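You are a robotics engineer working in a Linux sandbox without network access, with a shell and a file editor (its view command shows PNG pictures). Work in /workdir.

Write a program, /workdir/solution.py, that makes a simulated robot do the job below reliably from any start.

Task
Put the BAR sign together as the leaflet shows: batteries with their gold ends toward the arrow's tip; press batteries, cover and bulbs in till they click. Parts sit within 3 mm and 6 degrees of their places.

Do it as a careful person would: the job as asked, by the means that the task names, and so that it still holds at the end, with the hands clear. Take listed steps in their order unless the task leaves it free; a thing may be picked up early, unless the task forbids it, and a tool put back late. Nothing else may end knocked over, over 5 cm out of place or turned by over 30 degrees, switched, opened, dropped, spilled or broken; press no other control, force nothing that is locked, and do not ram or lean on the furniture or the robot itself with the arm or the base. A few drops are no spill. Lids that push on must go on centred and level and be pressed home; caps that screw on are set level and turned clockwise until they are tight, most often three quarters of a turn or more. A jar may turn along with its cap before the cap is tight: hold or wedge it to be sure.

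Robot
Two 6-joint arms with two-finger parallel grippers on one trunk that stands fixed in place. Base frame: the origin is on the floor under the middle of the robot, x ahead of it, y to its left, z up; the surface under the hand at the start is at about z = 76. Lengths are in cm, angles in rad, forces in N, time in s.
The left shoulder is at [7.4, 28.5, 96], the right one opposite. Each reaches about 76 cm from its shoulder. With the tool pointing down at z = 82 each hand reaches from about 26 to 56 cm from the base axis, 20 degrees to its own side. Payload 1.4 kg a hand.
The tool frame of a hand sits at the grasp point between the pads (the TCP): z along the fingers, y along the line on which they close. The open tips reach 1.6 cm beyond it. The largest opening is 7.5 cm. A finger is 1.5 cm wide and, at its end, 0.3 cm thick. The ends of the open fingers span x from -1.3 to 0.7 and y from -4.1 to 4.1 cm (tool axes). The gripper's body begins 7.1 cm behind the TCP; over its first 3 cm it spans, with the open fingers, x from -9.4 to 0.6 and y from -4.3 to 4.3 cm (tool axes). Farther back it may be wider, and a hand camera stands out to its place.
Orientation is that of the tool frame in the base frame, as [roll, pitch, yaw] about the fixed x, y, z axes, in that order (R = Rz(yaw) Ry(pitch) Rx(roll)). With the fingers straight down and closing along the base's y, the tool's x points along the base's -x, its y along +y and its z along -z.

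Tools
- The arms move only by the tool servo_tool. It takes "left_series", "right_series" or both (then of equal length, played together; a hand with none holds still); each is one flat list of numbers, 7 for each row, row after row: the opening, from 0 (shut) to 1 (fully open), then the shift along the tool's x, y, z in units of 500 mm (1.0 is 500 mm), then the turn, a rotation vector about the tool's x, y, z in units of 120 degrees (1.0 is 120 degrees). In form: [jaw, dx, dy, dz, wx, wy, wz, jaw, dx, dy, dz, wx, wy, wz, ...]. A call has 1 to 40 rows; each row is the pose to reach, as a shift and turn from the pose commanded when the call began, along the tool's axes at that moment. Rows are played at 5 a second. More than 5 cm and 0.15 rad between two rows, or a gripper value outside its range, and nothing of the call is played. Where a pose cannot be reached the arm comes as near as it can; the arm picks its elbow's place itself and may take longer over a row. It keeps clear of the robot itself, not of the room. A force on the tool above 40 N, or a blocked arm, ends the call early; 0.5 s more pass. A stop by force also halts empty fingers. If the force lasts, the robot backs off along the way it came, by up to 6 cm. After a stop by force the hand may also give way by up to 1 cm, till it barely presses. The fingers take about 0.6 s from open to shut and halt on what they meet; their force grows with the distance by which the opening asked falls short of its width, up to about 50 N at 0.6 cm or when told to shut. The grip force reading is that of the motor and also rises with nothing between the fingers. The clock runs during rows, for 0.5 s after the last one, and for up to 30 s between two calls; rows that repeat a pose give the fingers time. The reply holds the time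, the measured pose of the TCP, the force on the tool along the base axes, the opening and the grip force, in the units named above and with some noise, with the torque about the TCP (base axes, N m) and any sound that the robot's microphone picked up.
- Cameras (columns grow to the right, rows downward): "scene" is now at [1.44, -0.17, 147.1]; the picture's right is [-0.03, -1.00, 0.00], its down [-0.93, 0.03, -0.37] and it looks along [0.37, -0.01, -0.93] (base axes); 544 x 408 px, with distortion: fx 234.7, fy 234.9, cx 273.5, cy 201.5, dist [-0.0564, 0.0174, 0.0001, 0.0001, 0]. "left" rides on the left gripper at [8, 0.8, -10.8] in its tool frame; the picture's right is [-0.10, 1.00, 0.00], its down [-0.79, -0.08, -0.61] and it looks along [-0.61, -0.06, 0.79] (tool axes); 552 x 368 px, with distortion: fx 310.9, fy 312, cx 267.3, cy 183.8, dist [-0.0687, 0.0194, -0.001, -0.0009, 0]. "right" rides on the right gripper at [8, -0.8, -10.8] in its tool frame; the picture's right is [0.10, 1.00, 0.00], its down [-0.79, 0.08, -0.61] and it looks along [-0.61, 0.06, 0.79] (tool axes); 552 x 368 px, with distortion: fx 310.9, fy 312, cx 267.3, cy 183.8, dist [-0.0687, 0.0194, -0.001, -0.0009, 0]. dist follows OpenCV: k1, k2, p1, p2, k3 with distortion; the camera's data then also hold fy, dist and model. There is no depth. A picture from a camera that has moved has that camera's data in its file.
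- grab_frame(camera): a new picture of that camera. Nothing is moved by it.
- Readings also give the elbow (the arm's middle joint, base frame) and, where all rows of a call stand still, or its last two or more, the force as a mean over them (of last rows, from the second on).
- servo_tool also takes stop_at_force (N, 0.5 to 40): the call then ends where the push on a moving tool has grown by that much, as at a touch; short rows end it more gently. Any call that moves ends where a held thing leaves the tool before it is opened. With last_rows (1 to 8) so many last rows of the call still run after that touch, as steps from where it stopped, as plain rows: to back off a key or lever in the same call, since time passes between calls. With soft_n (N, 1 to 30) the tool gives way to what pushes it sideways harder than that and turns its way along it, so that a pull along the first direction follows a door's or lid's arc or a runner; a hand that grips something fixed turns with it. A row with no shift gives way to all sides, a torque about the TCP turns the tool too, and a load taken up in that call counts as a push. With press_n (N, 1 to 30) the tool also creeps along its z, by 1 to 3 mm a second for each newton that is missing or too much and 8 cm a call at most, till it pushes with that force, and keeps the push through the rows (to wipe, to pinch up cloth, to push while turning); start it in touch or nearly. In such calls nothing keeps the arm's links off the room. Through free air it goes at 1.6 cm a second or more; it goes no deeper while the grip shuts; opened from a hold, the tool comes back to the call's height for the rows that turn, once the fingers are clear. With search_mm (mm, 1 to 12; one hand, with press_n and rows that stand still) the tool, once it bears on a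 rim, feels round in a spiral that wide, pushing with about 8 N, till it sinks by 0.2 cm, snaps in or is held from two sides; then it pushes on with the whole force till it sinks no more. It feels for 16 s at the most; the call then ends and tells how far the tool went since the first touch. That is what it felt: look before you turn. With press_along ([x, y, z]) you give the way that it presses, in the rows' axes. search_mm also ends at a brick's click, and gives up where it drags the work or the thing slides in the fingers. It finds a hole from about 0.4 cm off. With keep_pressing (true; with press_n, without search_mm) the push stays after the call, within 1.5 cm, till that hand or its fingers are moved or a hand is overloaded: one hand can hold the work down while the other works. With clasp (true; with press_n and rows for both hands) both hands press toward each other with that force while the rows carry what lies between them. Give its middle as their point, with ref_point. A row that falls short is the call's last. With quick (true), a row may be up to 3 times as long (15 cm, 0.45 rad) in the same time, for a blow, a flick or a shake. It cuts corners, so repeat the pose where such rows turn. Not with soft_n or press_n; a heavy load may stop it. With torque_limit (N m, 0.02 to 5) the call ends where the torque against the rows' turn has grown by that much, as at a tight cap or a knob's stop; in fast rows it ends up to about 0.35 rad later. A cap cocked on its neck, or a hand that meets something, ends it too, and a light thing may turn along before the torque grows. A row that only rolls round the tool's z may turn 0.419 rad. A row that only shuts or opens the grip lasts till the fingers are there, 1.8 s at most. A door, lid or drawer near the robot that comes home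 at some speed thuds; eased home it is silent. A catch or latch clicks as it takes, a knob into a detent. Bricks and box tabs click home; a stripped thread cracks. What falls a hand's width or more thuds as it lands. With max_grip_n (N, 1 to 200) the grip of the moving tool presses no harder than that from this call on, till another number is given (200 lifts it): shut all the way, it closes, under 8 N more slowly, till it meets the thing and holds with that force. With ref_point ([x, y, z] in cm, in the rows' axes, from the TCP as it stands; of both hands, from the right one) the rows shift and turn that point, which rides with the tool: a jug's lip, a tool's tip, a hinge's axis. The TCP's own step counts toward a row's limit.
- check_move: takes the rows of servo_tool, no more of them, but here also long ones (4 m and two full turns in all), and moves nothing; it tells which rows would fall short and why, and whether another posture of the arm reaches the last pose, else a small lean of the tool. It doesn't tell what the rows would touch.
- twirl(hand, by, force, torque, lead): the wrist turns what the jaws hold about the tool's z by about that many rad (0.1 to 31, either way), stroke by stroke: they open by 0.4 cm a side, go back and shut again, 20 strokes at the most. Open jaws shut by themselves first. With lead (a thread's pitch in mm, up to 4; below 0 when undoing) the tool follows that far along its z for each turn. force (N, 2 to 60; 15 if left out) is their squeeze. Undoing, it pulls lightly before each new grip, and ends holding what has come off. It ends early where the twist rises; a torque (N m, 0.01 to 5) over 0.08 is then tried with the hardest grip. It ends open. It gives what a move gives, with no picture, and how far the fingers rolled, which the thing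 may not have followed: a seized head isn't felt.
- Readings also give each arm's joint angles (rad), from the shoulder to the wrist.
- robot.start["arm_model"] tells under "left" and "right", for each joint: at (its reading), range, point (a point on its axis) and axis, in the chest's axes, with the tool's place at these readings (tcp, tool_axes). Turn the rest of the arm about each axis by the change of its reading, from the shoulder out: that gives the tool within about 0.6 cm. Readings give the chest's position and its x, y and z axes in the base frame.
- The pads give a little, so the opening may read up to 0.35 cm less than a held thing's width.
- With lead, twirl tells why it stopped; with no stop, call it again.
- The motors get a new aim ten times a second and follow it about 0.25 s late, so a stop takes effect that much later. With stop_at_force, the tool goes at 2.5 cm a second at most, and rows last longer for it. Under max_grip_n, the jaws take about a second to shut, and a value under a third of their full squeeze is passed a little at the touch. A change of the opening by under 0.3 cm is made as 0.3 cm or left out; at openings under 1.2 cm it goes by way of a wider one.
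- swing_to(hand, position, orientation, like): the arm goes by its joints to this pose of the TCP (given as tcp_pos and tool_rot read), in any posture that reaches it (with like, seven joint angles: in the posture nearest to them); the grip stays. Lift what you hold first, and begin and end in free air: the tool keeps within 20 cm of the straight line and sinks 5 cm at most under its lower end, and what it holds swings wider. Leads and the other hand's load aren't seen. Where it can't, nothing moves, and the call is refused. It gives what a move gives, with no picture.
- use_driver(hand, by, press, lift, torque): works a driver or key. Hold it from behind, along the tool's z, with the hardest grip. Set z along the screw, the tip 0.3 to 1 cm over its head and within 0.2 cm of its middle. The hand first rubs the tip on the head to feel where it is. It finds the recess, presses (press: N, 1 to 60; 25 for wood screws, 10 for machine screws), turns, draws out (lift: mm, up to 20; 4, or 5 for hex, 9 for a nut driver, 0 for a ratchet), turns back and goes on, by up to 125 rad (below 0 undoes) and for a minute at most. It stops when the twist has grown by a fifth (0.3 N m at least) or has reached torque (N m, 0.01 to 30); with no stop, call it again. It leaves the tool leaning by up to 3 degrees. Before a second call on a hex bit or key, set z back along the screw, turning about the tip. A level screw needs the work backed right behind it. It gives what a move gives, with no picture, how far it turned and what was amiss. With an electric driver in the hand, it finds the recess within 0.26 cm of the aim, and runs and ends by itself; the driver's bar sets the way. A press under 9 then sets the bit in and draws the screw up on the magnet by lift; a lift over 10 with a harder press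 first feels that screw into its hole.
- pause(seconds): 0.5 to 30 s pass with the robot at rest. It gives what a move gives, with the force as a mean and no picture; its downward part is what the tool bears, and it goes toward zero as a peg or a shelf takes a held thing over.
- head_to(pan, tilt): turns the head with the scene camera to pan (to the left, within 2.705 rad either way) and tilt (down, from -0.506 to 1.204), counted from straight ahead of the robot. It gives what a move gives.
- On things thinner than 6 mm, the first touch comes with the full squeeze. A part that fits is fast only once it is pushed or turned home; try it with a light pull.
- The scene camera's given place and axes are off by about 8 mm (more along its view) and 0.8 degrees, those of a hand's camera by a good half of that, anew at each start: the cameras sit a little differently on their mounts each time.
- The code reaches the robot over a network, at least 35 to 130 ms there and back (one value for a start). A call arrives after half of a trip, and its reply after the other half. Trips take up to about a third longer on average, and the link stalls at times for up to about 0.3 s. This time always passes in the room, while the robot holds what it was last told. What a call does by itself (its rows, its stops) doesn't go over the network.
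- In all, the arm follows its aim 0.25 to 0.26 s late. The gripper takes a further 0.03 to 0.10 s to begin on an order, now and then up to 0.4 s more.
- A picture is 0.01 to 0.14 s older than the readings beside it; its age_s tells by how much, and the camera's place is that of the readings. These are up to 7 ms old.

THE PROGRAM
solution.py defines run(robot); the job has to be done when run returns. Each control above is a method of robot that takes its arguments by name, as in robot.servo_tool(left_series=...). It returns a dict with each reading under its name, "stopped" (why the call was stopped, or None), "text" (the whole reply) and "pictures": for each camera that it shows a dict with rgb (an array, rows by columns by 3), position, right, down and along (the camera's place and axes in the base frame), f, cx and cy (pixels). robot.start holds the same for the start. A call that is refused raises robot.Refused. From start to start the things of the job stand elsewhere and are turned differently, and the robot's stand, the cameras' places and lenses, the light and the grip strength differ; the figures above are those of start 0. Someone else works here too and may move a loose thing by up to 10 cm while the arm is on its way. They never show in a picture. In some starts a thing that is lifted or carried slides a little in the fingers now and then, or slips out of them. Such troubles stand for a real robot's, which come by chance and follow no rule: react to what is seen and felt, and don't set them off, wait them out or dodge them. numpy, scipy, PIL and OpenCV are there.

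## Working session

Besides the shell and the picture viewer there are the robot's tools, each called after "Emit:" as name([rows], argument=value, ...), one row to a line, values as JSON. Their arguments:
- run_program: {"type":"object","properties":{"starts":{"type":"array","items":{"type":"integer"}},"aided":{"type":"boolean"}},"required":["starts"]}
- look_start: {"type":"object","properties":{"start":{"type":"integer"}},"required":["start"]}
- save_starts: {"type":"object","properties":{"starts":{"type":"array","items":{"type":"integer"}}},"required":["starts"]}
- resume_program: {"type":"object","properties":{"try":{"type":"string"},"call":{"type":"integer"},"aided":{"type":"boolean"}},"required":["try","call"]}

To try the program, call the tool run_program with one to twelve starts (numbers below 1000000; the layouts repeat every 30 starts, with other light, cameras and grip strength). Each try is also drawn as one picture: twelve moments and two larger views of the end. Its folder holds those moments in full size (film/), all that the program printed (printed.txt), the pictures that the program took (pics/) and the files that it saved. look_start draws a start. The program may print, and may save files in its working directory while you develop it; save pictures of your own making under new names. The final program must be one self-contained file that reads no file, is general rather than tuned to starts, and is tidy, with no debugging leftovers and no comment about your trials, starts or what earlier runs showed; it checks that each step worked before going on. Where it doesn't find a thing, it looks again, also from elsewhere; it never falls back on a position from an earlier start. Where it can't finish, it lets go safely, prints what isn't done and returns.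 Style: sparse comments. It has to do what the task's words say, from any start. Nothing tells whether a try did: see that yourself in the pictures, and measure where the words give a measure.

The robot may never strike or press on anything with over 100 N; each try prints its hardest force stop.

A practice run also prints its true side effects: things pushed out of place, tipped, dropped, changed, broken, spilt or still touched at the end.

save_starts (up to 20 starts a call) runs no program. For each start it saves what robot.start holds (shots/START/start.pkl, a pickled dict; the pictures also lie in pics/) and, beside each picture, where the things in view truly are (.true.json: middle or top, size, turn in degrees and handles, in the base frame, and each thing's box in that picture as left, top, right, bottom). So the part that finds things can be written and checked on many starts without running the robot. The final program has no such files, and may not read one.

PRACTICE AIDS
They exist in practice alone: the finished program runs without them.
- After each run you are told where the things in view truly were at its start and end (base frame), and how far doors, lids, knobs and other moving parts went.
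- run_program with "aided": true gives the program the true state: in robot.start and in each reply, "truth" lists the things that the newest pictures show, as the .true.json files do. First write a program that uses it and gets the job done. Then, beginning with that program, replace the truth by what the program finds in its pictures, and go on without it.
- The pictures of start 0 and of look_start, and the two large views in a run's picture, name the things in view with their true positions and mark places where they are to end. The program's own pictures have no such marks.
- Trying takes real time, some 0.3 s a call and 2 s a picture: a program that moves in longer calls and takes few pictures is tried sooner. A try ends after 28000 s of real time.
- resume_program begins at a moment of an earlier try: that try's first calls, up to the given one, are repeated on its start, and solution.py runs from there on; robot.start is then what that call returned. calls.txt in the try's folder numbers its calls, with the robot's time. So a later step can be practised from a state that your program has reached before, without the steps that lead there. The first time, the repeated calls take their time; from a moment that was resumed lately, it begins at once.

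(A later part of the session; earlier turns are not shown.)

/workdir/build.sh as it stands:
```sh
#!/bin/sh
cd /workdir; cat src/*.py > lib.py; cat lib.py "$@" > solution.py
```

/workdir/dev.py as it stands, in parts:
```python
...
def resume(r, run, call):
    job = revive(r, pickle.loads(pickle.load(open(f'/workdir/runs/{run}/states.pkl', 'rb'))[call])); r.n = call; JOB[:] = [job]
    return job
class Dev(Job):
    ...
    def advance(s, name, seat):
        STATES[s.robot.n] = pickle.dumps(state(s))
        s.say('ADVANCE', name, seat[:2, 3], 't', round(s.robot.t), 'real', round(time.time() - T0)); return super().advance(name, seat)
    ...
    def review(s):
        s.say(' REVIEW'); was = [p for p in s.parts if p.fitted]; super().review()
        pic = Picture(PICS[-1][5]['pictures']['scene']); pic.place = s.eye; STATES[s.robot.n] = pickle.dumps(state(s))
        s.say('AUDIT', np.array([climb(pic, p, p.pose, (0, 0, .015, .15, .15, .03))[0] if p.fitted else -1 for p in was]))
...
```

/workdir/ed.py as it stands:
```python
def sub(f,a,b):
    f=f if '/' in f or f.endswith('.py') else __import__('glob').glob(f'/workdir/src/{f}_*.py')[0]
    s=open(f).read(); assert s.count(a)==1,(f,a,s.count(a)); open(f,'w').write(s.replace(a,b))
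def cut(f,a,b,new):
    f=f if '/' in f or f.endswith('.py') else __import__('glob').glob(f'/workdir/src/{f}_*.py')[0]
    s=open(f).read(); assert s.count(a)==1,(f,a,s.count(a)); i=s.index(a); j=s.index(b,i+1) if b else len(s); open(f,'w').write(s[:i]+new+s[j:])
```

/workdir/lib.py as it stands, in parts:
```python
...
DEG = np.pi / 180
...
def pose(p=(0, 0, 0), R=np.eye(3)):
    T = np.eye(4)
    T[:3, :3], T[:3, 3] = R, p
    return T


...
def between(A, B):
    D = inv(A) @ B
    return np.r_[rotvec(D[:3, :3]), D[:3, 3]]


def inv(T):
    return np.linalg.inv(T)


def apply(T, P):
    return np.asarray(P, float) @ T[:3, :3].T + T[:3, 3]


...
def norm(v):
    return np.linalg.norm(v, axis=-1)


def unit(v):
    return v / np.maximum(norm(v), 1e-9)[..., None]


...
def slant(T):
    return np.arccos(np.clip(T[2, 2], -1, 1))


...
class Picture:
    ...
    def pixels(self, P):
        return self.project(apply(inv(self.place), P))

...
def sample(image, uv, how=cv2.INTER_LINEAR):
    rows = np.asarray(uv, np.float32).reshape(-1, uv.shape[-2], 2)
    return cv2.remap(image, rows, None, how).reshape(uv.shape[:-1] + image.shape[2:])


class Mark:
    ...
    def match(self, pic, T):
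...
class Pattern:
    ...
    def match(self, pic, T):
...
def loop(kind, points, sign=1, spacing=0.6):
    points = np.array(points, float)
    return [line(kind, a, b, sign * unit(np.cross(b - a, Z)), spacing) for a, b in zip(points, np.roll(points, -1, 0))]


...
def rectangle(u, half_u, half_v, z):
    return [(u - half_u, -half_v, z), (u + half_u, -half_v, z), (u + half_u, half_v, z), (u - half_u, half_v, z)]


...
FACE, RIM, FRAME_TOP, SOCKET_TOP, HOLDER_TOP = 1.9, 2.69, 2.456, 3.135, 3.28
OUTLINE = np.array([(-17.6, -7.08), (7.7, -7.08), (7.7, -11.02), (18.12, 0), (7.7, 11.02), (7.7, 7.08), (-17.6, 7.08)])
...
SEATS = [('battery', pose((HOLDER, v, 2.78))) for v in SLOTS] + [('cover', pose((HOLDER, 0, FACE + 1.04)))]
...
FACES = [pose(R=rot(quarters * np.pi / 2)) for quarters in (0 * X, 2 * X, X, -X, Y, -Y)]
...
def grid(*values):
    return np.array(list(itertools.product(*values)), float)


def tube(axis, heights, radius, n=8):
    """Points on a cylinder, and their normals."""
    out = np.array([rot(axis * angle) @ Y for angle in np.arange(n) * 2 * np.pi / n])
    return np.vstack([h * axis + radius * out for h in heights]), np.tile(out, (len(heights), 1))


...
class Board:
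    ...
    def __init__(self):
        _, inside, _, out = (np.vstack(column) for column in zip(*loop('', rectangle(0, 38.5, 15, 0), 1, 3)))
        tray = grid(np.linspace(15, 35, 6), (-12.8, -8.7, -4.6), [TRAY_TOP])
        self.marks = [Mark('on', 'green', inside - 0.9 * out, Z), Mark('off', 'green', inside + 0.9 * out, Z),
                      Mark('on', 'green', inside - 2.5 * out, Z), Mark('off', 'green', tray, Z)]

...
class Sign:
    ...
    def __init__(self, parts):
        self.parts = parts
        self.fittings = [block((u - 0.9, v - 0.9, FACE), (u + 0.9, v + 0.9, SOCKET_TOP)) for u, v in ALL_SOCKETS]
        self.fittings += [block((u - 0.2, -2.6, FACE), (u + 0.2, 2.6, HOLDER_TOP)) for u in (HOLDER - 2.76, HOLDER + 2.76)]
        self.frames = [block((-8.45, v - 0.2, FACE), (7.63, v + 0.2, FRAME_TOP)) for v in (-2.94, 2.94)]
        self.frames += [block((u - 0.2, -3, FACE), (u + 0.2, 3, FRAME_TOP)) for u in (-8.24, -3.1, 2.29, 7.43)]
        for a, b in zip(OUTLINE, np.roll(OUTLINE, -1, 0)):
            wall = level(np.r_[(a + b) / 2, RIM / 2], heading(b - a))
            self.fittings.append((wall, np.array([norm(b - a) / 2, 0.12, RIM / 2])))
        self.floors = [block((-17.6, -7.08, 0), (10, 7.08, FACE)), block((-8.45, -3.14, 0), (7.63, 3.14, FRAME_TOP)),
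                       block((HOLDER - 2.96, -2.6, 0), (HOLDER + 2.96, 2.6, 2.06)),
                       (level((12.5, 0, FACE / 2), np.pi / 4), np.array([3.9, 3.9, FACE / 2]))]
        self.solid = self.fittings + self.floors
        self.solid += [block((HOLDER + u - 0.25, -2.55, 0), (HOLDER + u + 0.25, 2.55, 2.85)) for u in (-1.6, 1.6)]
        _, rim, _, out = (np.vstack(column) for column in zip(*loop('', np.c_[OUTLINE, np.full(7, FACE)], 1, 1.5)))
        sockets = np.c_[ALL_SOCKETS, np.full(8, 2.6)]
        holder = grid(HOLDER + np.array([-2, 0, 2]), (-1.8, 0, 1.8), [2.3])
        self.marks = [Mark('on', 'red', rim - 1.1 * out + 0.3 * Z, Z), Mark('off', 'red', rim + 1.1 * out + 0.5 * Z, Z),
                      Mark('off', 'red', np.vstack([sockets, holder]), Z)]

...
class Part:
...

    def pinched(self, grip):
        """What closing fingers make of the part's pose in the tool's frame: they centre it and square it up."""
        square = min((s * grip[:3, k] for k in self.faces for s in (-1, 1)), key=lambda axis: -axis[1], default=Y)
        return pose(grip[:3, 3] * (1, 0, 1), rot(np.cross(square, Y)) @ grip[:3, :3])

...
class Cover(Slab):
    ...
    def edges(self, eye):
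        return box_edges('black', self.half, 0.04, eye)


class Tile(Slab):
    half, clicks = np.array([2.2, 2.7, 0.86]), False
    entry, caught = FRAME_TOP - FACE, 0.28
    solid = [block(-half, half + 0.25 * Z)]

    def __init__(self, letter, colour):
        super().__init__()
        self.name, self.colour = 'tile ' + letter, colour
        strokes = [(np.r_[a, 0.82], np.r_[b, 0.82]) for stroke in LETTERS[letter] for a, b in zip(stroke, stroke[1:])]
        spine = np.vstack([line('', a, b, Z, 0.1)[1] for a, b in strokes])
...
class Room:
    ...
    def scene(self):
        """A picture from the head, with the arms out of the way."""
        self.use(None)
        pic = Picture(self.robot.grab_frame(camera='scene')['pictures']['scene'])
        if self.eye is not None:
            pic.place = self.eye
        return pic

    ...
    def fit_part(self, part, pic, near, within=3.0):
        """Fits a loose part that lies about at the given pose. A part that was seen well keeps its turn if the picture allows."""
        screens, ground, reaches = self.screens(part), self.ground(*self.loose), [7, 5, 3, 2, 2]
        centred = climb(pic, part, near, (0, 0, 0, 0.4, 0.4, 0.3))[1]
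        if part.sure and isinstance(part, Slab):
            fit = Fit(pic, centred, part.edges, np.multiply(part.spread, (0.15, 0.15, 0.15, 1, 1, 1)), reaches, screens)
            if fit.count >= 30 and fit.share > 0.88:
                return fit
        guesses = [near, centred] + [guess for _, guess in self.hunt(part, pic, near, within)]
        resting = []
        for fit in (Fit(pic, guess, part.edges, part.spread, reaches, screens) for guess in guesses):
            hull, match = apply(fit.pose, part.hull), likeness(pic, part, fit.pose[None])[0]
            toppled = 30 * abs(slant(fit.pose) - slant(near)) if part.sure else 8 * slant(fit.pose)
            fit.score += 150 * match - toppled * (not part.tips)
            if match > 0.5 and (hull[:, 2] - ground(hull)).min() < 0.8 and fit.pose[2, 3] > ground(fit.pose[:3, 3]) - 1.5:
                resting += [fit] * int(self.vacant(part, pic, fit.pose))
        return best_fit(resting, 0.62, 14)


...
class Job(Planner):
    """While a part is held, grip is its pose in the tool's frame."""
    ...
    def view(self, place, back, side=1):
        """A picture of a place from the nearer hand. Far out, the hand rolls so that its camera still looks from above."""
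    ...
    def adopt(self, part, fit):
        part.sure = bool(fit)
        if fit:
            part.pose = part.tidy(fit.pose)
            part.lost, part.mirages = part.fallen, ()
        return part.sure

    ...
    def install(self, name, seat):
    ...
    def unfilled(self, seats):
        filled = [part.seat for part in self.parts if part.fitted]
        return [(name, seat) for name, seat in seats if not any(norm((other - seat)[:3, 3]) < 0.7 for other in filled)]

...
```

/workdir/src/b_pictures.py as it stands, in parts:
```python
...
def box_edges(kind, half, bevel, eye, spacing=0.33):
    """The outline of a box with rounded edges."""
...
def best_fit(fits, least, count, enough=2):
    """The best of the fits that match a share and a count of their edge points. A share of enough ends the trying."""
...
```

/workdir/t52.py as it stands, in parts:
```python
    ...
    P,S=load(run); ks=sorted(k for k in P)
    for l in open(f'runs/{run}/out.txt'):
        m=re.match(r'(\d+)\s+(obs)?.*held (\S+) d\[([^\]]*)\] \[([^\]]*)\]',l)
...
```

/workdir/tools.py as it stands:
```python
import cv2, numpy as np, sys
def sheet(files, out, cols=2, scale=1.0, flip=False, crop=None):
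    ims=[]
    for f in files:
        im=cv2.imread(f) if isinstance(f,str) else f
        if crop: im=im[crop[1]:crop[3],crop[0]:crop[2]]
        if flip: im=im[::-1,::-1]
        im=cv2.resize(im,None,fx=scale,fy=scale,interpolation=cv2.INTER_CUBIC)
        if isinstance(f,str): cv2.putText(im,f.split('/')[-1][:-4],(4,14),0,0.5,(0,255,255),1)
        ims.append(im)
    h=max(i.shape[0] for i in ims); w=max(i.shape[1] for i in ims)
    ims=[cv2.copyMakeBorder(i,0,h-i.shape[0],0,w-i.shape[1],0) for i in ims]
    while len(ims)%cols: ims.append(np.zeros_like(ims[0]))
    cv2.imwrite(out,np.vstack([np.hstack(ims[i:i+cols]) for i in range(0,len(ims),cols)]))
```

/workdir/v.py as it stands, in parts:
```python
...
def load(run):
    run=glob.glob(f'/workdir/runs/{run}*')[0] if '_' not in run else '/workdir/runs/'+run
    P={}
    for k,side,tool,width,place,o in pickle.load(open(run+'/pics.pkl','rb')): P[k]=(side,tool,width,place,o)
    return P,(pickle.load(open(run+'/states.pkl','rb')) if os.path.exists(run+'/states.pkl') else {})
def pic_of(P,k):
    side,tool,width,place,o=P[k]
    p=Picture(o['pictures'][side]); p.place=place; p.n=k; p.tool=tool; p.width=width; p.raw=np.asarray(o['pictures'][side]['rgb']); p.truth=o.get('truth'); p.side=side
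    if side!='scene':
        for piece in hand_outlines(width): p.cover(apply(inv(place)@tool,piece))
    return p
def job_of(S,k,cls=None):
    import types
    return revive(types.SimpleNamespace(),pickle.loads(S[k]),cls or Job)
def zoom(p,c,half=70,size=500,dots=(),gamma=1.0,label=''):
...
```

Emit:
resume_program(try="035_start64", call=158, aided=true)

```text
start 64: the program ran to its end; ended at 310 s after 0 calls; force stops 0; side effects: none; picture: runs/037_start64/film.png
truly, at the start (base frame, cm): cream letter tile middle [57.1, -20.1, 78.2], turned -66.0 degrees; yellow letter tile middle [58.2, -30.6, 78.2], turned 88.0 degrees; teal letter tile middle [57.5, -43.5, 78.2], turned 173.0 degrees; yellow globe bulb middle [43.9, -21.5, 79.9], turned -90.0 degrees; yellow globe bulb middle [49.7, -21.5, 79.9], turned -90.0 degrees; white globe bulb middle [43.9, -33.5, 79.9], turned -90.0 degrees; white globe bulb middle [49.7, -33.5, 79.9], turned -90.0 degrees; yellow globe bulb middle [49.7, -27.5, 79.9], turned -90.0 degrees; yellow globe bulb middle [49.7, -39.5, 79.9], turned -90.0 degrees; white globe bulb middle [43.9, -39.5, 79.9], turned -90.0 degrees; yellow globe bulb middle [43.9, -27.5, 79.9], turned -90.0 degrees; battery middle [42.2, 10.6, 77.9], turned -99.0 degrees; battery middle [40.7, 29.3, 77.9], turned -168.0 degrees; battery cover middle [71.0, -39.7, 78.2], turned 59.0 degrees; blunt pencil middle [42.5, -65.1, 76.4], turned -91.0 degrees; blunt pencil middle [44.7, -65.1, 76.4], turned -90.0 degrees
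truly, at the end (base frame, cm): cream letter tile middle [57.1, -20.1, 78.2], turned -66.0 degrees; yellow letter tile middle [34.4, -47.6, 77.0], turned 0.0 degrees; teal letter tile middle [57.5, -43.5, 78.2], turned 173.0 degrees; yellow globe bulb middle [43.9, -21.5, 79.9], turned -90.0 degrees; yellow globe bulb middle [49.7, -21.5, 79.9], turned -90.0 degrees; white globe bulb middle [49.7, -33.5, 79.9], turned -90.0 degrees; yellow globe bulb middle [49.7, -27.5, 79.9], turned -90.0 degrees; yellow globe bulb middle [49.7, -39.5, 79.9], turned -90.0 degrees; white globe bulb middle [43.9, -39.5, 79.9], turned -90.0 degrees; yellow globe bulb middle [43.9, -27.5, 79.9], turned -90.0 degrees; battery middle [54.5, 28.4, 79.9], turned -91.0 degrees; battery middle [57.5, 28.4, 79.9], turned -90.0 degrees; battery cover middle [36.3, 10.9, 77.0], turned 115.0 degrees; arrow sign middle [56.0, 14.9, 78.8], turned -90.0 degrees; green project board middle [55.5, -5.5, 77.5], turned -90.0 degrees; teal t-shirt middle [29.1, 68.9, 79.1], its own corners (two of the hem, then the upper outer ends) [[25.9, 67.8, 76.9], [28.5, 67.1, 76.1], [34.9, 60.3, 76.1], [26.4, 78.9, 76.2]], the middle of its top edge [33.5, 70.6, 76.2], 21% lying open
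truly, parts that move: coin tube rack slides from 0 (shut) to 40 (open) mm: -0 at the start, -0 to -0 on the way, 0 at the end; coin sorter crank turns from 0 (shut) to 360 (open) degrees: -0 at the start, -0 to -0 on the way, 0 at the end
EXC ^
  File "solution.py", line 1978, in advance
    STATES[s.robot.n] = pickle.dumps(state(s))
                        ~~~~~~~~~~~~^^^^^^^^^^
AttributeError: Can't get local object 'main.<locals>.keep'
```

```bash
cd /workdir && cut -c1-180 runs/037_start64/out.txt | head -40; python3 - <<'EOF'
from v import *
P,S=load('037_start64'); print([(k,P[k][0]) for k in sorted(P)])
EOF
```

```text
Traceback (most recent call last):
  File "solution.py", line 2012, in run
    try: main(spy)
         ~~~~^^^^^
  File "solution.py", line 2027, in main
    job.advance('cover', SEATS[2][1])
    ~~~~~~~~~~~^^^^^^^^^^^^^^^^^^^^^^
  File "solution.py", line 1978, in advance
    STATES[s.robot.n] = pickle.dumps(state(s))
                        ~~~~~~~~~~~~^^^^^^^^^^
AttributeError: Can't get local object 'main.<locals>.keep'
[]
```

```bash
cd /workdir && cat > xr.py <<'EOF'
def keep(job, p, fit):
    if fit and p.name == 'cover': fit.pose = min((fit.pose @ F @ t for F in FACES[:2] for t in p.twins), key=lambda T: norm(between(p.pose, T)[:3]))
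    return Job.adopt(job, p, fit)
Dev.adopt = keep
def main(r):
    job = resume(r, '035_start64', 158)
    part = job.parts[2]; part.pose = part.pose @ FACES[1]; part.lost = True
    for _ in range(4):
        job.advance('cover', SEATS[2][1])
        job.view(part.pose[:3, 3], 10); job.scene()
        if not part.fallen: break
    job.view(part.pose[:3, 3], 15, -1)
    job.review()
EOF
./build.sh dev.py xr.py
```

```text
(no output)
```

Emit:
resume_program(try="035_start64", call=158, aided=true)

```text
start 64: the program ran to its end; ended at 431 s after 39 calls; force stops 0; side effects: none; picture: runs/038_start64/film.png
truly, at the start (base frame, cm): cream letter tile middle [57.1, -20.1, 78.2], turned -66.0 degrees; yellow letter tile middle [58.2, -30.6, 78.2], turned 88.0 degrees; teal letter tile middle [57.5, -43.5, 78.2], turned 173.0 degrees; yellow globe bulb middle [43.9, -21.5, 79.9], turned -90.0 degrees; yellow globe bulb middle [49.7, -21.5, 79.9], turned -90.0 degrees; white globe bulb middle [43.9, -33.5, 79.9], turned -90.0 degrees; white globe bulb middle [49.7, -33.5, 79.9], turned -90.0 degrees; yellow globe bulb middle [49.7, -27.5, 79.9], turned -90.0 degrees; yellow globe bulb middle [49.7, -39.5, 79.9], turned -90.0 degrees; white globe bulb middle [43.9, -39.5, 79.9], turned -90.0 degrees; yellow globe bulb middle [43.9, -27.5, 79.9], turned -90.0 degrees; battery middle [42.2, 10.6, 77.9], turned -99.0 degrees; battery middle [40.7, 29.3, 77.9], turned -168.0 degrees; battery cover middle [71.0, -39.7, 78.2], turned 59.0 degrees; blunt pencil middle [42.5, -65.1, 76.4], turned -91.0 degrees; blunt pencil middle [44.7, -65.1, 76.4], turned -90.0 degrees
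truly, at the end (base frame, cm): cream letter tile middle [57.1, -20.1, 78.2], turned -66.0 degrees; yellow letter tile middle [34.4, -47.6, 77.0], turned 0.0 degrees; teal letter tile middle [57.5, -43.5, 78.2], turned 173.0 degrees; yellow globe bulb middle [43.9, -21.5, 79.9], turned -90.0 degrees; yellow globe bulb middle [49.7, -21.5, 79.9], turned -90.0 degrees; white globe bulb middle [43.9, -33.5, 79.9], turned -90.0 degrees; white globe bulb middle [49.7, -33.5, 79.9], turned -90.0 degrees; yellow globe bulb middle [49.7, -27.5, 79.9], turned -90.0 degrees; yellow globe bulb middle [49.7, -39.5, 79.9], turned -90.0 degrees; white globe bulb middle [43.9, -39.5, 79.9], turned -90.0 degrees; yellow globe bulb middle [43.9, -27.5, 79.9], turned -90.0 degrees; battery middle [54.5, 28.4, 79.9], turned -91.0 degrees; battery middle [57.5, 28.4, 79.9], turned -90.0 degrees; battery cover middle [34.8, 6.4, 77.0], turned -158.0 degrees; teal t-shirt middle [29.1, 68.9, 79.1], its own corners (two of the hem, then the upper outer ends) [[25.9, 67.8, 76.9], [28.5, 67.1, 76.1], [34.9, 60.3, 76.1], [26.4, 78.9, 76.2]], the middle of its top edge [33.5, 70.6, 76.2], 21% lying open; blunt pencil middle [42.5, -65.1, 76.4], turned -91.0 degrees
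truly, parts that move: top left desk drawer slides from 0 (shut) to 297 (open) mm: 0 at the start, 0 to 0 on the way, 0 at the end
```

```bash
cd /workdir && cut -c1-180 runs/038_start64/out.txt | head -40; python3 - <<'EOF'
from v import *
P,S=load('038_start64'); print([(k,P[k][0]) for k in sorted(P)])
EOF
```

```text
158 ADVANCE cover [-13.27   0.  ] t 0 real 1
158  plan cover 27.3 left tilt 34 span 5.9 direct False
161  spot cover 80/0.98 [36.42 12.31 77.21] y115 t179 T[36.3, 10.9, 77.0] y115 t0
162   landed [-0.04  0.11 -0.01]
165   held 51/1.00 d[-0.1  -0.   -0.08] [ 0.  -0.1  0.3] w5.83 at [-0.54 -0.    1.73]
165  set down 
172  spot cover 74/0.90 [34.93 11.91 79.76] y49 t91 T[34.7, 10.3, 79.3] y-135 t90
176 ADVANCE cover [-13.27   0.  ] t 370 real 95
176  plan cover 8.9 left tilt 41 span 5.9 direct False
178  spot cover 82/1.00 [34.73 11.65 79.75] y15 t91 T[34.7, 10.3, 79.3] y-135 t90
179   landed [-0.06  0.1  -0.02]
182   held 47/1.00 d[ 0.02  0.02 -0.11] [-0.2 -0.2 -0.5] w5.78 at [0.45 0.02 1.14]
182  set down 
189  spot cover 68/0.88 [35.02  7.79 77.28] y-158 t1 T[34.8, 6.4, 77.0] y-158 t180
195  REVIEW
197 board [55.8  -4.14 77.2 ] y-90 t0 sign [56.28 16.55 77.2 ] y-90 t0
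197 AUDIT [0.82 0.85]
[(161, 'left'), (165, 'left'), (172, 'left'), (174, 'left'), (176, 'scene'), (178, 'left'), (182, 'left'), (189, 'left'), (191, 'left'), (193, 'scene'), (195, 'left'), (197, 'scene')]
```

```bash
cd /workdir && cat > t69.py <<'EOF'
from v import *
P,S=load('038_start64'); ims=[]
for k,c in ((161,(36.4,12.3,77.2)),(172,(34.8,11.8,79.5)),(174,(34.8,11.8,79.5)),(178,(34.8,11.8,79.5)),(189,(35,7.8,77.2)),(191,(35,7.8,77.2)),(195,(35,7.8,77.2)),(193,(35,7.8,77.2))):
    p=pic_of(P,k); ims.append(zoom(p,c,120 if p.side!='scene' else 25,400,gamma=0.6))
cv2.imwrite('v/a.png',np.vstack([np.hstack(ims[:4]),np.hstack(ims[4:])]))
EOF
python3 t69.py
```

```text
(no output)
```

View /workdir/v/a.png

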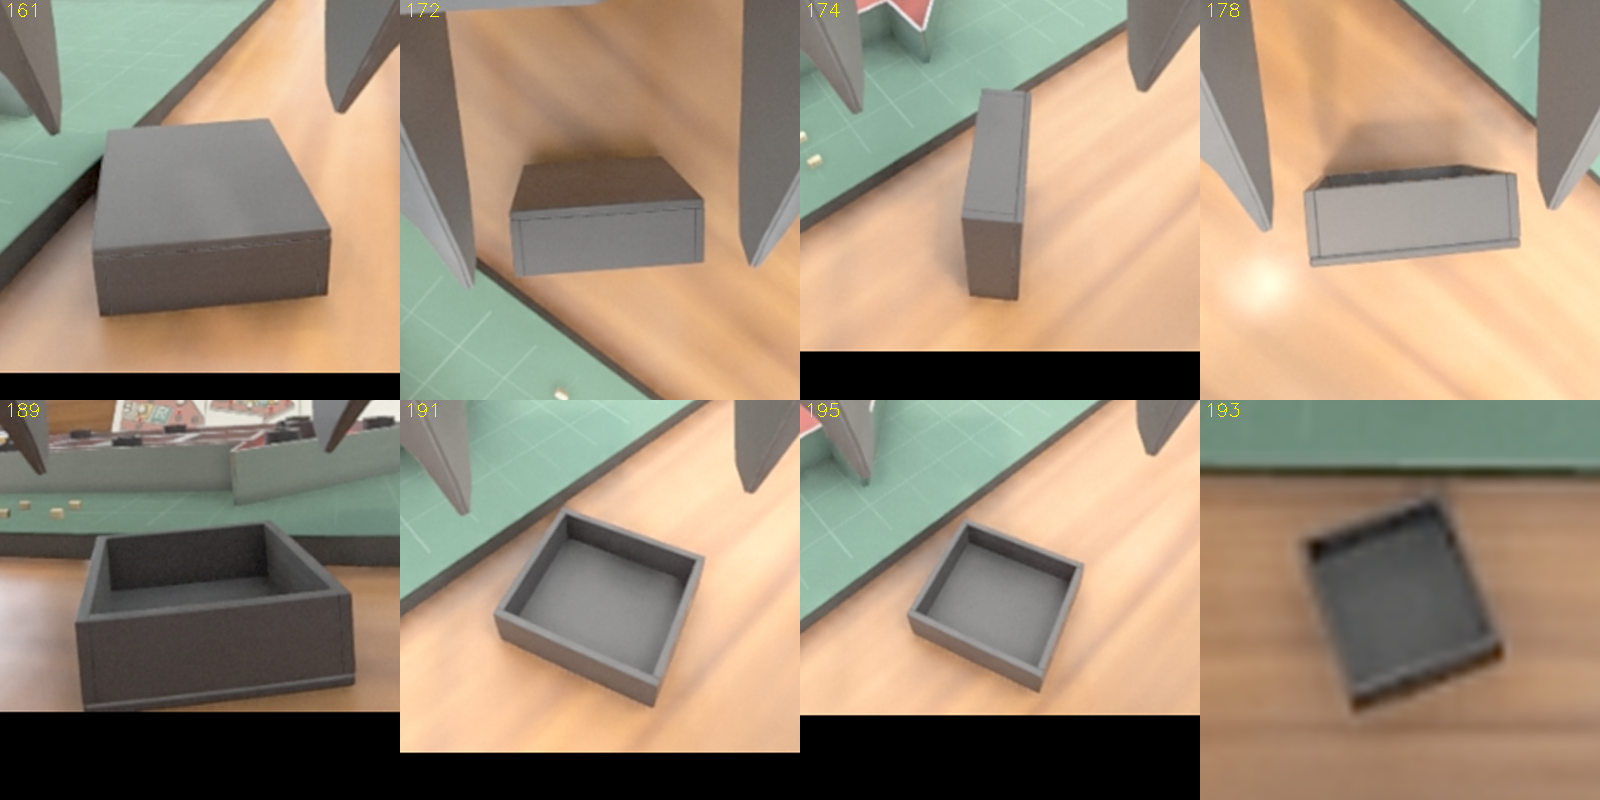

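```bash
cd /workdir && cat > t70.py <<'EOF'
from v import *
import re
half=Cover.half
def stat(p,T):
    eye=(inv(T)@p.place)[:3,3]
    _,P,_,out=(np.vstack(c) for c in zip(*loop('',rectangle(0,half[0],half[1],half[2]*np.sign(eye[2])),1,0.5)))
    far=((out*unit(P-eye)).sum(1)>0.1)&(np.abs(P[:,:2]*(1-np.abs(out[:,:2]))).max(1)<2.3)
    P,out=P[far],out[far]
    d=np.arange(0.05,1.3,0.05)
    uv=p.pixels(apply(T,(P[:,None]-out[:,None]*d[:,None]).reshape(-1,3)))
    L=np.log(sample(p.rgb,uv).sum(-1)+10).reshape(len(P),-1); ok=sample(p.free,uv).reshape(len(P),-1).min(1)>0.9
    if ok.sum()<3: return None
    prof=np.median(L[ok],0)
    g=grid(*[np.linspace(-.8,.8,11)]*2,[np.sign(eye[2])]); uv=p.pixels(apply(T,g*half)); fr=sample(p.free,uv)>0.9
    V=np.log(sample(p.rgb,uv).sum(-1)+10)[fr]; res=V-g[fr]@np.linalg.lstsq(g[fr],V,rcond=None)[0]
    return round(float(prof[2:5].max()-prof[8:14].min()),2), round(float(res.std()),2), round(float(abs(unit(eye)[2])),2)
runs=['038_start64']+[r.split('/')[-1] for r in sorted(glob.glob('runs/035*')+glob.glob('runs/032*'))]
for run in runs:
    P,S=load(run); out=[]
    for l in open(f'runs/{run}/out.txt'):
        m=re.match(r'(\d+)  spot cover \d+/',l)
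        if m or run[:3]=='038' and l.startswith('195'):
          for k in ([int(m[1])] if m else [191,195]):
            if k not in S: continue
            p=pic_of(P,k); j=job_of(S,k); c=j.parts[2]
            if c.pose is None: continue
            f=Job.fit_part(j,c,p,c.pose,2.0)
            if f: out.append((k,stat(p,f.pose)))
    print(run,' '.join(f'{k}:{s}'.replace(' ','') for k,s in out),flush=True)
EOF
timeout 570 python3 t70.py
```

```text
038_start64 161:(0.0,0.02,0.55) 172:(0.07,0.03,0.3) 178:(0.41,0.15,0.13) 189:(1.24,0.31,0.36) 191:(1.18,0.29,0.85) 195:(1.19,0.32,0.89)
032_start30 82:(0.04,0.02,0.78) 88:(0.13,0.03,0.49) 101:(-0.03,0.07,0.51) 104:(-0.0,0.03,0.89)
032_start33 81:(-0.0,0.02,0.82) 89:(0.09,0.02,0.41) 101:(0.01,0.1,0.39) 112:(0.06,0.03,0.7)
032_start34 80:(0.07,0.02,0.56) 86:(0.06,0.01,0.24) 88:(0.06,0.01,0.23) 95:(0.08,0.02,0.56) 101:(0.04,0.01,0.23) 103:(0.06,0.01,0.22) 110:(0.07,0.02,0.55) 116:(0.03,0.02,0.25) 118:(0.05,0.01,0.23) 120:(0.03,0.01,0.24) 127:(0.08,0.02,0.56) 133:(0.06,0.02,0.23) 135:(0.05,0.01,0.23) 142:(0.06,0.02,0.56) 148:(0.04,0.02,0.23) 150:(0.04,0.02,0.23) 157:(0.05,0.02,0.56) 163:(0.06,0.01,0.23) 165:(0.06,0.01,0.23) 172:(0.06,0.02,0.55) 178:(0.04,0.01,0.25) 180:(0.04,0.02,0.22) 187:(0.04,0.02,0.56) 193:(0.05,0.01,0.25) 195:(0.04,0.02,0.24) 208:(0.01,0.03,0.38) 211:(0.01,0.05,0.89)
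032_start37 92:(0.03,0.02,0.73) 114:(0.06,0.03,0.42) 126:(0.03,0.02,0.38) 129:(0.02,0.02,0.66)
032_start39 116:(0.0,0.02,0.77) 124:(0.08,0.04,0.3) 136:(0.0,0.04,0.32) 139:(-0.02,0.03,0.69)
032_start40 84:(-0.0,0.02,0.78) 110:(0.1,0.02,0.43) 123:(-0.12,0.06,0.45) 126:(0.0,0.03,0.69)
032_start41 109:(0.02,0.03,0.77) 117:(0.09,0.03,0.52) 129:(-0.03,0.05,0.54) 132:(-0.0,0.03,0.66)
032_start43 79:(0.04,0.01,0.7) 83:(0.06,0.02,0.61) 95:(-0.03,0.04,0.63) 98:(0.01,0.02,0.78)
032_start44 99:(-0.0,0.01,0.73) 121:(0.03,0.02,0.4) 133:(0.02,0.02,0.44) 136:(0.0,0.03,0.6)
032_start45 237:(0.0,0.01,0.79) 243:(0.06,0.02,0.42) 255:(-0.01,0.09,0.42) 258:(-0.01,0.03,0.72)
032_start47 80:(0.02,0.02,0.67) 86:(0.01,0.03,0.6) 98:(-0.04,0.04,0.6) 101:(0.0,0.04,0.73)
032_start49 83:(0.08,0.01,0.67) 91:(0.05,0.03,0.41) 103:(-0.01,0.09,0.43) 106:(0.0,0.03,0.68)
035_start60 90:(0.04,0.01,0.79) 96:(0.16,0.02,0.49) 108:(0.04,0.06,0.53) 111:(0.01,0.02,0.89)
035_start61 79:(0.04,0.01,0.47) 83:(0.0,0.03,0.1) 99:(0.03,0.06,0.03) 111:(0.02,0.08,0.27) 114:(0.04,0.03,0.7) 116:(0.01,0.02,0.67)
035_start62 79:(0.02,0.01,0.82) 85:(0.08,0.02,0.5) 98:(0.07,0.04,0.53) 101:(0.03,0.06,0.79)
035_start64 81:(0.04,0.01,0.54) 101:(0.0,0.03,0.07) 108:(0.06,0.01,0.55) 112:(0.01,0.04,0.07) 119:(0.04,0.01,0.55) 123:(0.02,0.04,0.07) 130:(0.07,0.01,0.55) 134:(0.06,0.02,0.15) 141:(0.05,0.01,0.55) 145:(-0.01,0.04,0.05) 158:(0.02,0.09,0.31) 161:(0.02,0.04,0.85)
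035_start65 81:(0.05,0.02,0.73) 87:(0.06,0.02,0.33) 99:(0.11,0.07,0.35) 102:(-0.0,0.03,0.65)
035_start66 82:(0.08,0.01,0.63) 88:(0.04,0.01,0.27) 100:(-0.04,0.07,0.48) 103:(-0.0,0.02,0.88)
035_start68 106:(0.03,0.02,0.42) 110:(0.0,0.06,0.02) 122:(0.02,0.04,0.48) 125:(0.04,0.03,0.66)
035_start69 96:(-0.0,0.01,0.78) 104:(0.09,0.03,0.33) 116:(0.02,0.03,0.32) 119:(0.02,0.03,0.66)
035_start75 82:(-0.0,0.02,0.79) 88:(0.06,0.03,0.42) 100:(0.05,0.09,0.42) 103:(-0.0,0.03,0.72)
035_start78 97:(0.02,0.01,0.46) 117:(0.01,0.18,0.07) 119:(0.04,0.02,0.49) 125:(0.05,0.01,0.46) 127:(-0.0,0.17,0.06) 142:(-0.01,0.02,0.86) 144:(0.09,0.03,0.67)
```

```bash
cd /workdir && python3 - <<'EOF'
from ed import *
sub('d','''        return box_edges('black', self.half, 0.04, eye)
''','''        return box_edges('black', self.half, 0.04, eye)

    def sided(self, pic, T, before):
        eye = (inv(T) @ pic.place)[:3, 3]
        if abs(unit(eye)[2]) < 0.25:
            return T if T[:3, 2] @ before[:3, 2] > 0 else T @ FACES[1]
        P, out = outline(rectangle(0, *self.half * (1, 1, np.sign(eye[2]))), 0.5)
        far = (out * unit(P - eye)).sum(1) > 0.1
        rim, wall = (sample(pic.rgb, pic.pixels(apply(T, (P - inset * out)[far]))).sum(-1) + 10 for inset in (0.15, 0.55))
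        hollow = np.median(rim / wall) > 1.5
        return T if hollow == (eye[2] < 0) else T @ FACES[1]
''')
sub('d','''    def pinched(self, grip):
        """What closing''','''    def sided(self, pic, T, before):
        """The fitted pose, turned over if the picture's shading shows what its outline cannot."""
        return T

    def pinched(self, grip):
        """What closing''')
sub('d','''def tube(axis''','''def outline(vertices, spacing):
    """Points round a polygon, and their outward directions."""
    _, P, _, out = zip(*loop('', vertices, 1, spacing))
    return np.vstack(P), np.vstack(out)


def tube(axis''')
sub('d','''        _, inside, _, out = (np.vstack(column) for column in zip(*loop('', rectangle(0, 38.5, 15, 0), 1, 3)))
''','''        inside, out = outline(rectangle(0, 38.5, 15, 0), 3)
''')
sub('d','''        _, rim, _, out = (np.vstack(column) for column in zip(*loop('', np.c_[OUTLINE, np.full(7, FACE)], 1, 1.5)))
''','''        rim, out = outline(np.c_[OUTLINE, np.full(7, FACE)], 1.5)
''')
sub('f','''        return best_fit(resting, 0.62, 14)
''','''        fit = best_fit(resting, 0.62, 14)
        if fit and part.lost:
            fit.pose = part.sided(pic, fit.pose, near)
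        return fit
''')
EOF
grep -n "class Fit" -A16 src/b_pictures.py | head -30; ./build.sh; cat > t71.py <<'EOF'
from v import *
import re
for run in ['038_start64','035_start60','035_start66','032_start49','035_start75']:
    P,S=load(run); out=[]
    ks=[int(m[1]) for m in (re.match(r'(\d+)  spot cover \d+/',l) for l in open(f'runs/{run}/out.txt')) if m]+[191,195]*(run[:3]=='038')
    for k in ks:
        if k not in S: continue
        p=pic_of(P,k); j=job_of(S,k); c=j.parts[2]
        if c.pose is None: continue
        c.lost,c.sure=True,False
        t=time.time(); f=Job.fit_part(j,c,p,c.pose,2.0)
        out.append(f'{k}:{slant(f.pose)/DEG:.0f}({time.time()-t:.0f}s)' if f else f'{k}:none')
    print(run,*out,flush=True)
EOF
python3 t71.py
```

```text
275:class Fit:
276-    """Aligns a model's edges with a picture.
277-
278-    guess is the model's pose in the world, edges a function of the eye in the model's frame, and
279-    spread tells how far the guess may be off, as a motion of the frame pivot (given in the world).
280-    Edges can be hidden by boxes in the world and by own ones, given in the model's frame.
281-    A seventh unknown is the number of pixels by which blur and glare swell a coloured outline.
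282-    """
283-
284-    def __init__(self, pic, guess, edges, spread, reaches, boxes=(), pivot=None, start=None, own=()):
285-        pivot = pose(guess[:3, 3]) if pivot is None else pivot
286-        before, after = inv(pic.place) @ pivot, inv(pivot) @ guess
287-        prior = np.diag(1 / np.square([*spread, SWELL]))
288-        d = np.zeros(7) if start is None else np.r_[between(pivot, start @ inv(after)), 0]
289-        info, self.count, self.share, self.score = np.zeros((7, 7)), 0, 0.0, 0.0
290-        for reach in reaches:
291-            T = before @ motion(d[:6]) @ after
038_start64 161:1(1s) 172:89(0s) 178:91(0s) 189:179(0s) 191:178(0s) 195:179(1s)
035_start60 90:2(1s) 96:1(1s) 108:1(0s) 111:0(1s)
035_start66 82:15(1s) 88:15(1s) 100:1(0s) 103:1(1s)
032_start49 83:1(1s) 91:0(1s) 103:0(0s) 106:1(0s)
035_start75 82:1(1s) 88:1(1s) 100:0(1s) 103:1(1s)
```

```bash
cd /workdir && tail -2 runs/038_start64/calls.txt | cut -c1-100; cat > xr.py <<'EOF'
def main(r):
    job = resume(r, '038_start64', 197)
    part = job.parts[2]; part.pose, part.lost = None, True
    job.review()
    for name, seat in job.unfilled(SEATS)[:1]: job.install(name, seat)
    job.review()
EOF
./build.sh dev.py xr.py
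```

```text
196 431.0 s servo_tool
197 431.1 s grab_frame
```

Emit:
resume_program(try="038_start64", call=197, aided=true)

```text
start 64: the program ran to its end; ended at 576 s after 58 calls; force stops 0; side effects: none; picture: runs/039_start64/film.png
truly, at the start (base frame, cm): cream letter tile middle [57.1, -20.1, 78.2], turned -66.0 degrees; yellow letter tile middle [58.2, -30.6, 78.2], turned 88.0 degrees; teal letter tile middle [57.5, -43.5, 78.2], turned 173.0 degrees; yellow globe bulb middle [43.9, -21.5, 79.9], turned -90.0 degrees; yellow globe bulb middle [49.7, -21.5, 79.9], turned -90.0 degrees; white globe bulb middle [43.9, -33.5, 79.9], turned -90.0 degrees; white globe bulb middle [49.7, -33.5, 79.9], turned -90.0 degrees; yellow globe bulb middle [49.7, -27.5, 79.9], turned -90.0 degrees; yellow globe bulb middle [49.7, -39.5, 79.9], turned -90.0 degrees; white globe bulb middle [43.9, -39.5, 79.9], turned -90.0 degrees; yellow globe bulb middle [43.9, -27.5, 79.9], turned -90.0 degrees; battery middle [42.2, 10.6, 77.9], turned -99.0 degrees; battery middle [40.7, 29.3, 77.9], turned -168.0 degrees; battery cover middle [71.0, -39.7, 78.2], turned 59.0 degrees; blunt pencil middle [42.5, -65.1, 76.4], turned -91.0 degrees; blunt pencil middle [44.7, -65.1, 76.4], turned -90.0 degrees
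truly, at the end (base frame, cm): cream letter tile middle [57.1, -20.1, 78.2], turned -66.0 degrees; yellow letter tile middle [34.4, -47.6, 77.0], turned 0.0 degrees; teal letter tile middle [57.5, -43.5, 78.2], turned 173.0 degrees; yellow globe bulb middle [43.9, -21.5, 79.9], turned -90.0 degrees; yellow globe bulb middle [49.7, -21.5, 79.9], turned -90.0 degrees; white globe bulb middle [43.9, -33.5, 79.9], turned -90.0 degrees; white globe bulb middle [49.7, -33.5, 79.9], turned -90.0 degrees; yellow globe bulb middle [49.7, -27.5, 79.9], turned -90.0 degrees; yellow globe bulb middle [49.7, -39.5, 79.9], turned -90.0 degrees; white globe bulb middle [43.9, -39.5, 79.9], turned -90.0 degrees; yellow globe bulb middle [43.9, -27.5, 79.9], turned -90.0 degrees; battery cover middle [56.0, 28.4, 80.1], turned -90.0 degrees; teal t-shirt middle [29.1, 68.9, 79.1], its own corners (two of the hem, then the upper outer ends) [[25.9, 67.8, 76.9], [28.5, 67.1, 76.1], [34.9, 60.3, 76.1], [26.4, 78.9, 76.2]], the middle of its top edge [33.5, 70.6, 76.2], 21% lying open; blunt pencil middle [42.5, -65.1, 76.4], turned -91.0 degrees; blunt pencil middle [44.7, -65.1, 76.4], turned -90.0 degrees; folded booklet middle [51.0, 58.0, 76.1], turned 5.0 degrees
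truly, parts that move: top left desk drawer slides from 0 (shut) to 297 (open) mm: 0 at the start, 0 to 0 on the way, 0 at the end
```

```bash
cd /workdir && cut -c1-150 runs/039_start64/out.txt | grep -v "landed\|held" | head -40
```

```text
197  REVIEW
198 board [55.8  -4.14 77.2 ] y-90 t0 sign [56.28 16.55 77.2 ] y-90 t0
    cover [33.07  7.29 79.34] y-77 t89 T[34.8, 6.4, 77.0] y-158 t180
198 AUDIT [0.81 0.85]
198 ADVANCE cover [-13.27   0.  ] t 0 real 11
200  spot cover 81/0.99 [35.08  7.79 77.18] y22 t178 T[34.8, 6.4, 77.0] y-158 t180
200  plan cover 27.4 left tilt 35 span 5.9 direct False
202  spot cover 78/0.95 [35.01  7.75 77.35] y22 t180 T[34.8, 6.4, 77.0] y-158 t180
206  set down 
213  spot cover 76/0.93 [34.61 11.41 79.84] y-44 t90 T[34.2, 10.0, 79.3] y46 t90
213 ADVANCE cover [-13.27   0.  ] t 488 real 99
213  plan cover 8.5 left tilt 40 span 5.9 direct False
216  spot cover 82/1.00 [34.18 11.3  79.71] y-168 t90 T[34.2, 10.0, 79.3] y46 t90
220  set down 
227  spot cover 75/0.97 [35.07  7.7  77.31] y23 t1 T[34.9, 6.4, 77.0] y-158 t0
227 ADVANCE cover [-13.27   0.  ] t 538 real 181
227  plan cover 1.6 left tilt 1 span 5.9 direct True
229  spot cover 82/1.00 [34.99  7.68 77.27] y23 t0 T[34.9, 6.4, 77.0] y-158 t0
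    248 servo l 5  [56.01 28.64 80.98] F [-2.  -0.2 12.8] w 5.83  snap
248   pressed True
253  REVIEW
255 board [55.8  -4.14 77.2 ] y-90 t0 sign [56.25 16.56 77.2 ] y-90 t0
255 AUDIT [0.4  0.4  0.87]
```

```bash
cd /workdir && rm -rf src_bak_039; cp -r src src_bak_039; sed -n '/^229/,/^248/p' runs/039_start64/out.txt | cut -c1-170; echo; sed -n '/^214 ADV/,/^233 ADV/p;/^333 ADV/,/^366 ADV/p' runs/035_start60/out.txt | cut -c1-170; echo; sed -n '/^221 ADV/,/^250 ADV/p' runs/035_start61/out.txt | cut -c1-170
```

```text
229  spot cover 82/1.00 [34.99  7.68 77.27] y23 t0 T[34.9, 6.4, 77.0] y-158 t0
230   landed [ 0.08  0.1  -0.07]
233   held 54/1.00 d[-0.11  0.   -0.06] [-0.3  0.2 -0. ] w5.83 at [0.11 0.   0.98]
235   obs [-0.34  0.49  3.16] [0.6 0.4 0.1] sign 103/0.98 held 52/0.96 d[ 0. -0.  0.] [-0.  -0.1 -0. ] w5.83 T[55.6, 28.9, 83.3] y-90 t0
237   obs [-0.14 -0.2   1.98] [-0.1  0.2 -0.4] sign 104/0.99 held 46/0.85 d[ 0. -0.  0.] [-0. -0.  0.] w5.83 T[55.8, 28.2, 82.1] y-91 t1
240   obs [-0.2  -0.16  1.47] [0.6 0.3 0.4] sign 103/0.91 held 52/0.96 d[0.02 0.02 0.02] [-0.4 -0.6 -0.5] w5.83 T[55.8, 28.2, 81.6] y-90 t1
243   obs [0.04 0.01 1.93] [-0.4  0.1 -0.5] sign 99/0.97 held 43/0.80 d[-0.02 -0.02 -0.02] [0.4 0.6 0.5] w5.83 T[56.0, 28.4, 82.0] y-91 t1
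246   obs [-0.03  0.07  0.08] [0.3 0.4 0.2] sign 102/0.93 held 53/0.98 d[ 0.  0. -0.] [ 0.1  0.1 -0. ] w5.83 T[55.9, 28.5, 80.2] y-90 t0
    248 servo l 5  [56.01 28.64 80.98] F [-2.  -0.2 12.8] w 5.83  snap
248   pressed True

214 ADVANCE tile R [4.99 0.  ] t 397 real 707
214  plan tile R 4.4 left tilt 19 span 4.4 direct True
217  spot tile R 116/0.91 [33.73  2.05 77.12] y-89 t1 T[34.5, 2.2, 77.0] y-90 t0
218   landed [ 0.03 -0.01  0.12]
221   held 97/0.96 d[-0.07 -0.02 -0.02] [ 0.  -0.4 -0.1] w4.29 at [-0.4  -0.02  2.08]
223   obs [0.03 0.03 3.42] [ 0.   0.1 -0.2] sign 340/0.85 held 97/0.96 d[ 0.02  0.   -0.03] [ 0.   0.1 -0. ] w4.29 T[56.1, 10.1, 83.4] y-90 t0
225   obs [-0.23  0.11  1.03] [0.1 0.4 0. ] sign 329/0.83 held 96/0.95 d[ 0. -0. -0.] [ 0.  -0.1 -0. ] w4.29 T[55.8, 10.2, 81.0] y-90 t0
228   obs [-0.09 -0.01  0.08] [ 0.1  0.4 -0.1] sign 316/0.79 held 82/0.92 d[-0.  0. -0.] [-0.1  0.1  0.1] w4.29 T[56.0, 10.1, 80.0] y-90 t0
233   seated False T[56.0, 10.0, 80.0] y-90 t0
233 ADVANCE tile R [4.99 0.  ] t 429 real 762
333 ADVANCE white bulb [ 0. -5.] t 608 real 1079
333  plan white bulb 0.2 left tilt 10 span 2.5 direct True
336  spot white bulb 57/0.89 [33.9  -1.49 79.27] y-0 t0 T[34.6, -1.6, 78.0] y-44 t0
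337   landed [-0.01 -0.02 -0.06]
340   held 40/0.83 d[-0.04 -0.01  0.  ] [-0.  -1.2  0. ] w2.35 at [-0.24 -0.01  0.54]
342   obs [-0.06  0.1   3.37] [ 0.1  0.2 -0.5] sign 514/0.92 held 41/0.85 d[-0.02 -0.   -0.  ] [-0.1  0.2  0. ] w2.35 T[50.7, 14.5, 84.3] y7 t2
344   obs [-0.08 -0.03  1.63] [ 0.5  0.3 -0. ] sign 488/0.93 held 41/0.85 d[ 0.01  0.02 -0.02] [-0.6  0.2  0.1] w2.35 T[50.7, 14.4, 82.5] y7 t1
347   obs [ 0.13 -0.24  1.34] [-0.4 -0.2 -0.3] sign 458/0.90 held 40/0.83 d[-0.02 -0.01  0.01] [-0.3 -0.   0.1] w2.35 T[50.9, 14.2, 82.3] y6 t1
350   obs [0.1  0.17 1.35] [-0.9 -0.5  0.1] sign 476/0.91 held 39/0.83 d[-0.  0. -0.] [ 1.  -0.2 -0.2] w2.32 T[50.9, 14.6, 82.3] y7 t1
353   obs [0.02 0.01 1.35] [ 0.1 -0.2 -0. ] sign 468/0.91 held 38/0.81 d[ 0. -0. -0.] [-0. -0.  0.] w2.32 T[50.8, 14.4, 82.3] y7 t2
356   obs [-0.29 -0.06  1.46] [ 1.3  0.7 -0.1] sign 457/0.93 held 40/0.85 d[ 0.    0.01 -0.  ] [-1.3  0.   0.2] w2.32 T[50.5, 14.4, 82.4] y7 t2
359   obs [-0.16  0.01  0.37] [ 4.5  8.2 -0.1] sign 419/0.88 held 31/0.76 d[-0.01 -0.02  0.01] [-5.5  7.3  0.7] w2.32 T[50.6, 14.4, 81.3] y7 t1
    361 servo l 4  [49.91 14.61 82.56] F [-3.6  1.2 15.5] w 2.32  snap
361   pressed True
366 ADVANCE yellow bulb [9.6 6. ] t 656 real 1181

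221 ADVANCE tile R [4.99 0.  ] t 414 real 708
221  plan tile R 5.4 left tilt 31 span 4.4 direct True
224  spot tile R 119/0.94 [ 35.54 -11.75  77.5 ] y180 t1 T[35.0, -12.4, 77.0] y-180 t0
225   landed [-0.03  0.03 -0.09]
228   held 82/0.80 d[-0.01 -0.01  0.01] [ 0.  -0.1 -0.2] w4.28 at [ 0.43 -0.01  1.66]
230   obs [-0.17 -0.01  3.2 ] [0.6 0.5 0.3] sign 332/0.79 held 82/0.80 d[ 0.02  0.01 -0.03] [-0.5  0.2 -0.1] w4.28 T[60.9, 15.1, 83.2] y-90 t0
232   obs [-0.05  0.05  0.97] [ 0.1  0.1 -0.1] sign 303/0.77 held 96/0.94 d[-0.   -0.01 -0.  ] [ 0.  -0.4 -0. ] w4.28 T[61.0, 15.2, 81.0] y-90 t0
235   obs [-0.    0.06  0.54] [-0.4  0.1  0. ] sign 304/0.76 held 96/0.94 d[-0.01 -0.    0.01] [0.1 0.3 0.1] w4.28 T[61.1, 15.2, 80.5] y-90 t1
238   obs [-0.27  0.29  0.91] [-0.2  0.3 -0.1] sign 313/0.78 held 89/0.87 d[ 0.01 -0.    0.  ] [ 0.4 -0.2 -0.2] w4.28 T[60.8, 15.4, 80.9] y-90 t0
240   obs [-0.27  0.29  0.78] [0.2 0.5 0.3] sign 320/0.76 held 94/0.92 d[ 0.02  0.   -0.03] [-0.2  0.2  0.1] w4.28 T[60.8, 15.4, 80.7] y-90 t1
242   obs [-0.12  0.09  1.03] [ 0.2 -0.3  0. ] sign 303/0.77 held 94/0.92 d[-0.01  0.   -0.  ] [-0.2 -0.3 -0.1] w4.28 T[61.0, 15.2, 81.0] y-90 t0
245   obs [0.05 0.02 0.  ] [-0.4  0.4 -0.5] sign 304/0.76 held 81/0.82 d[-0.12 -0.    0.13] [0.4 0.4 0.4] w4.28 T[61.0, 15.1, 80.1] y-90 t0
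250   seated True T[61.0, 15.1, 80.0] y-90 t0
250 ADVANCE white bulb [0. 5.] t 465 real 801
```

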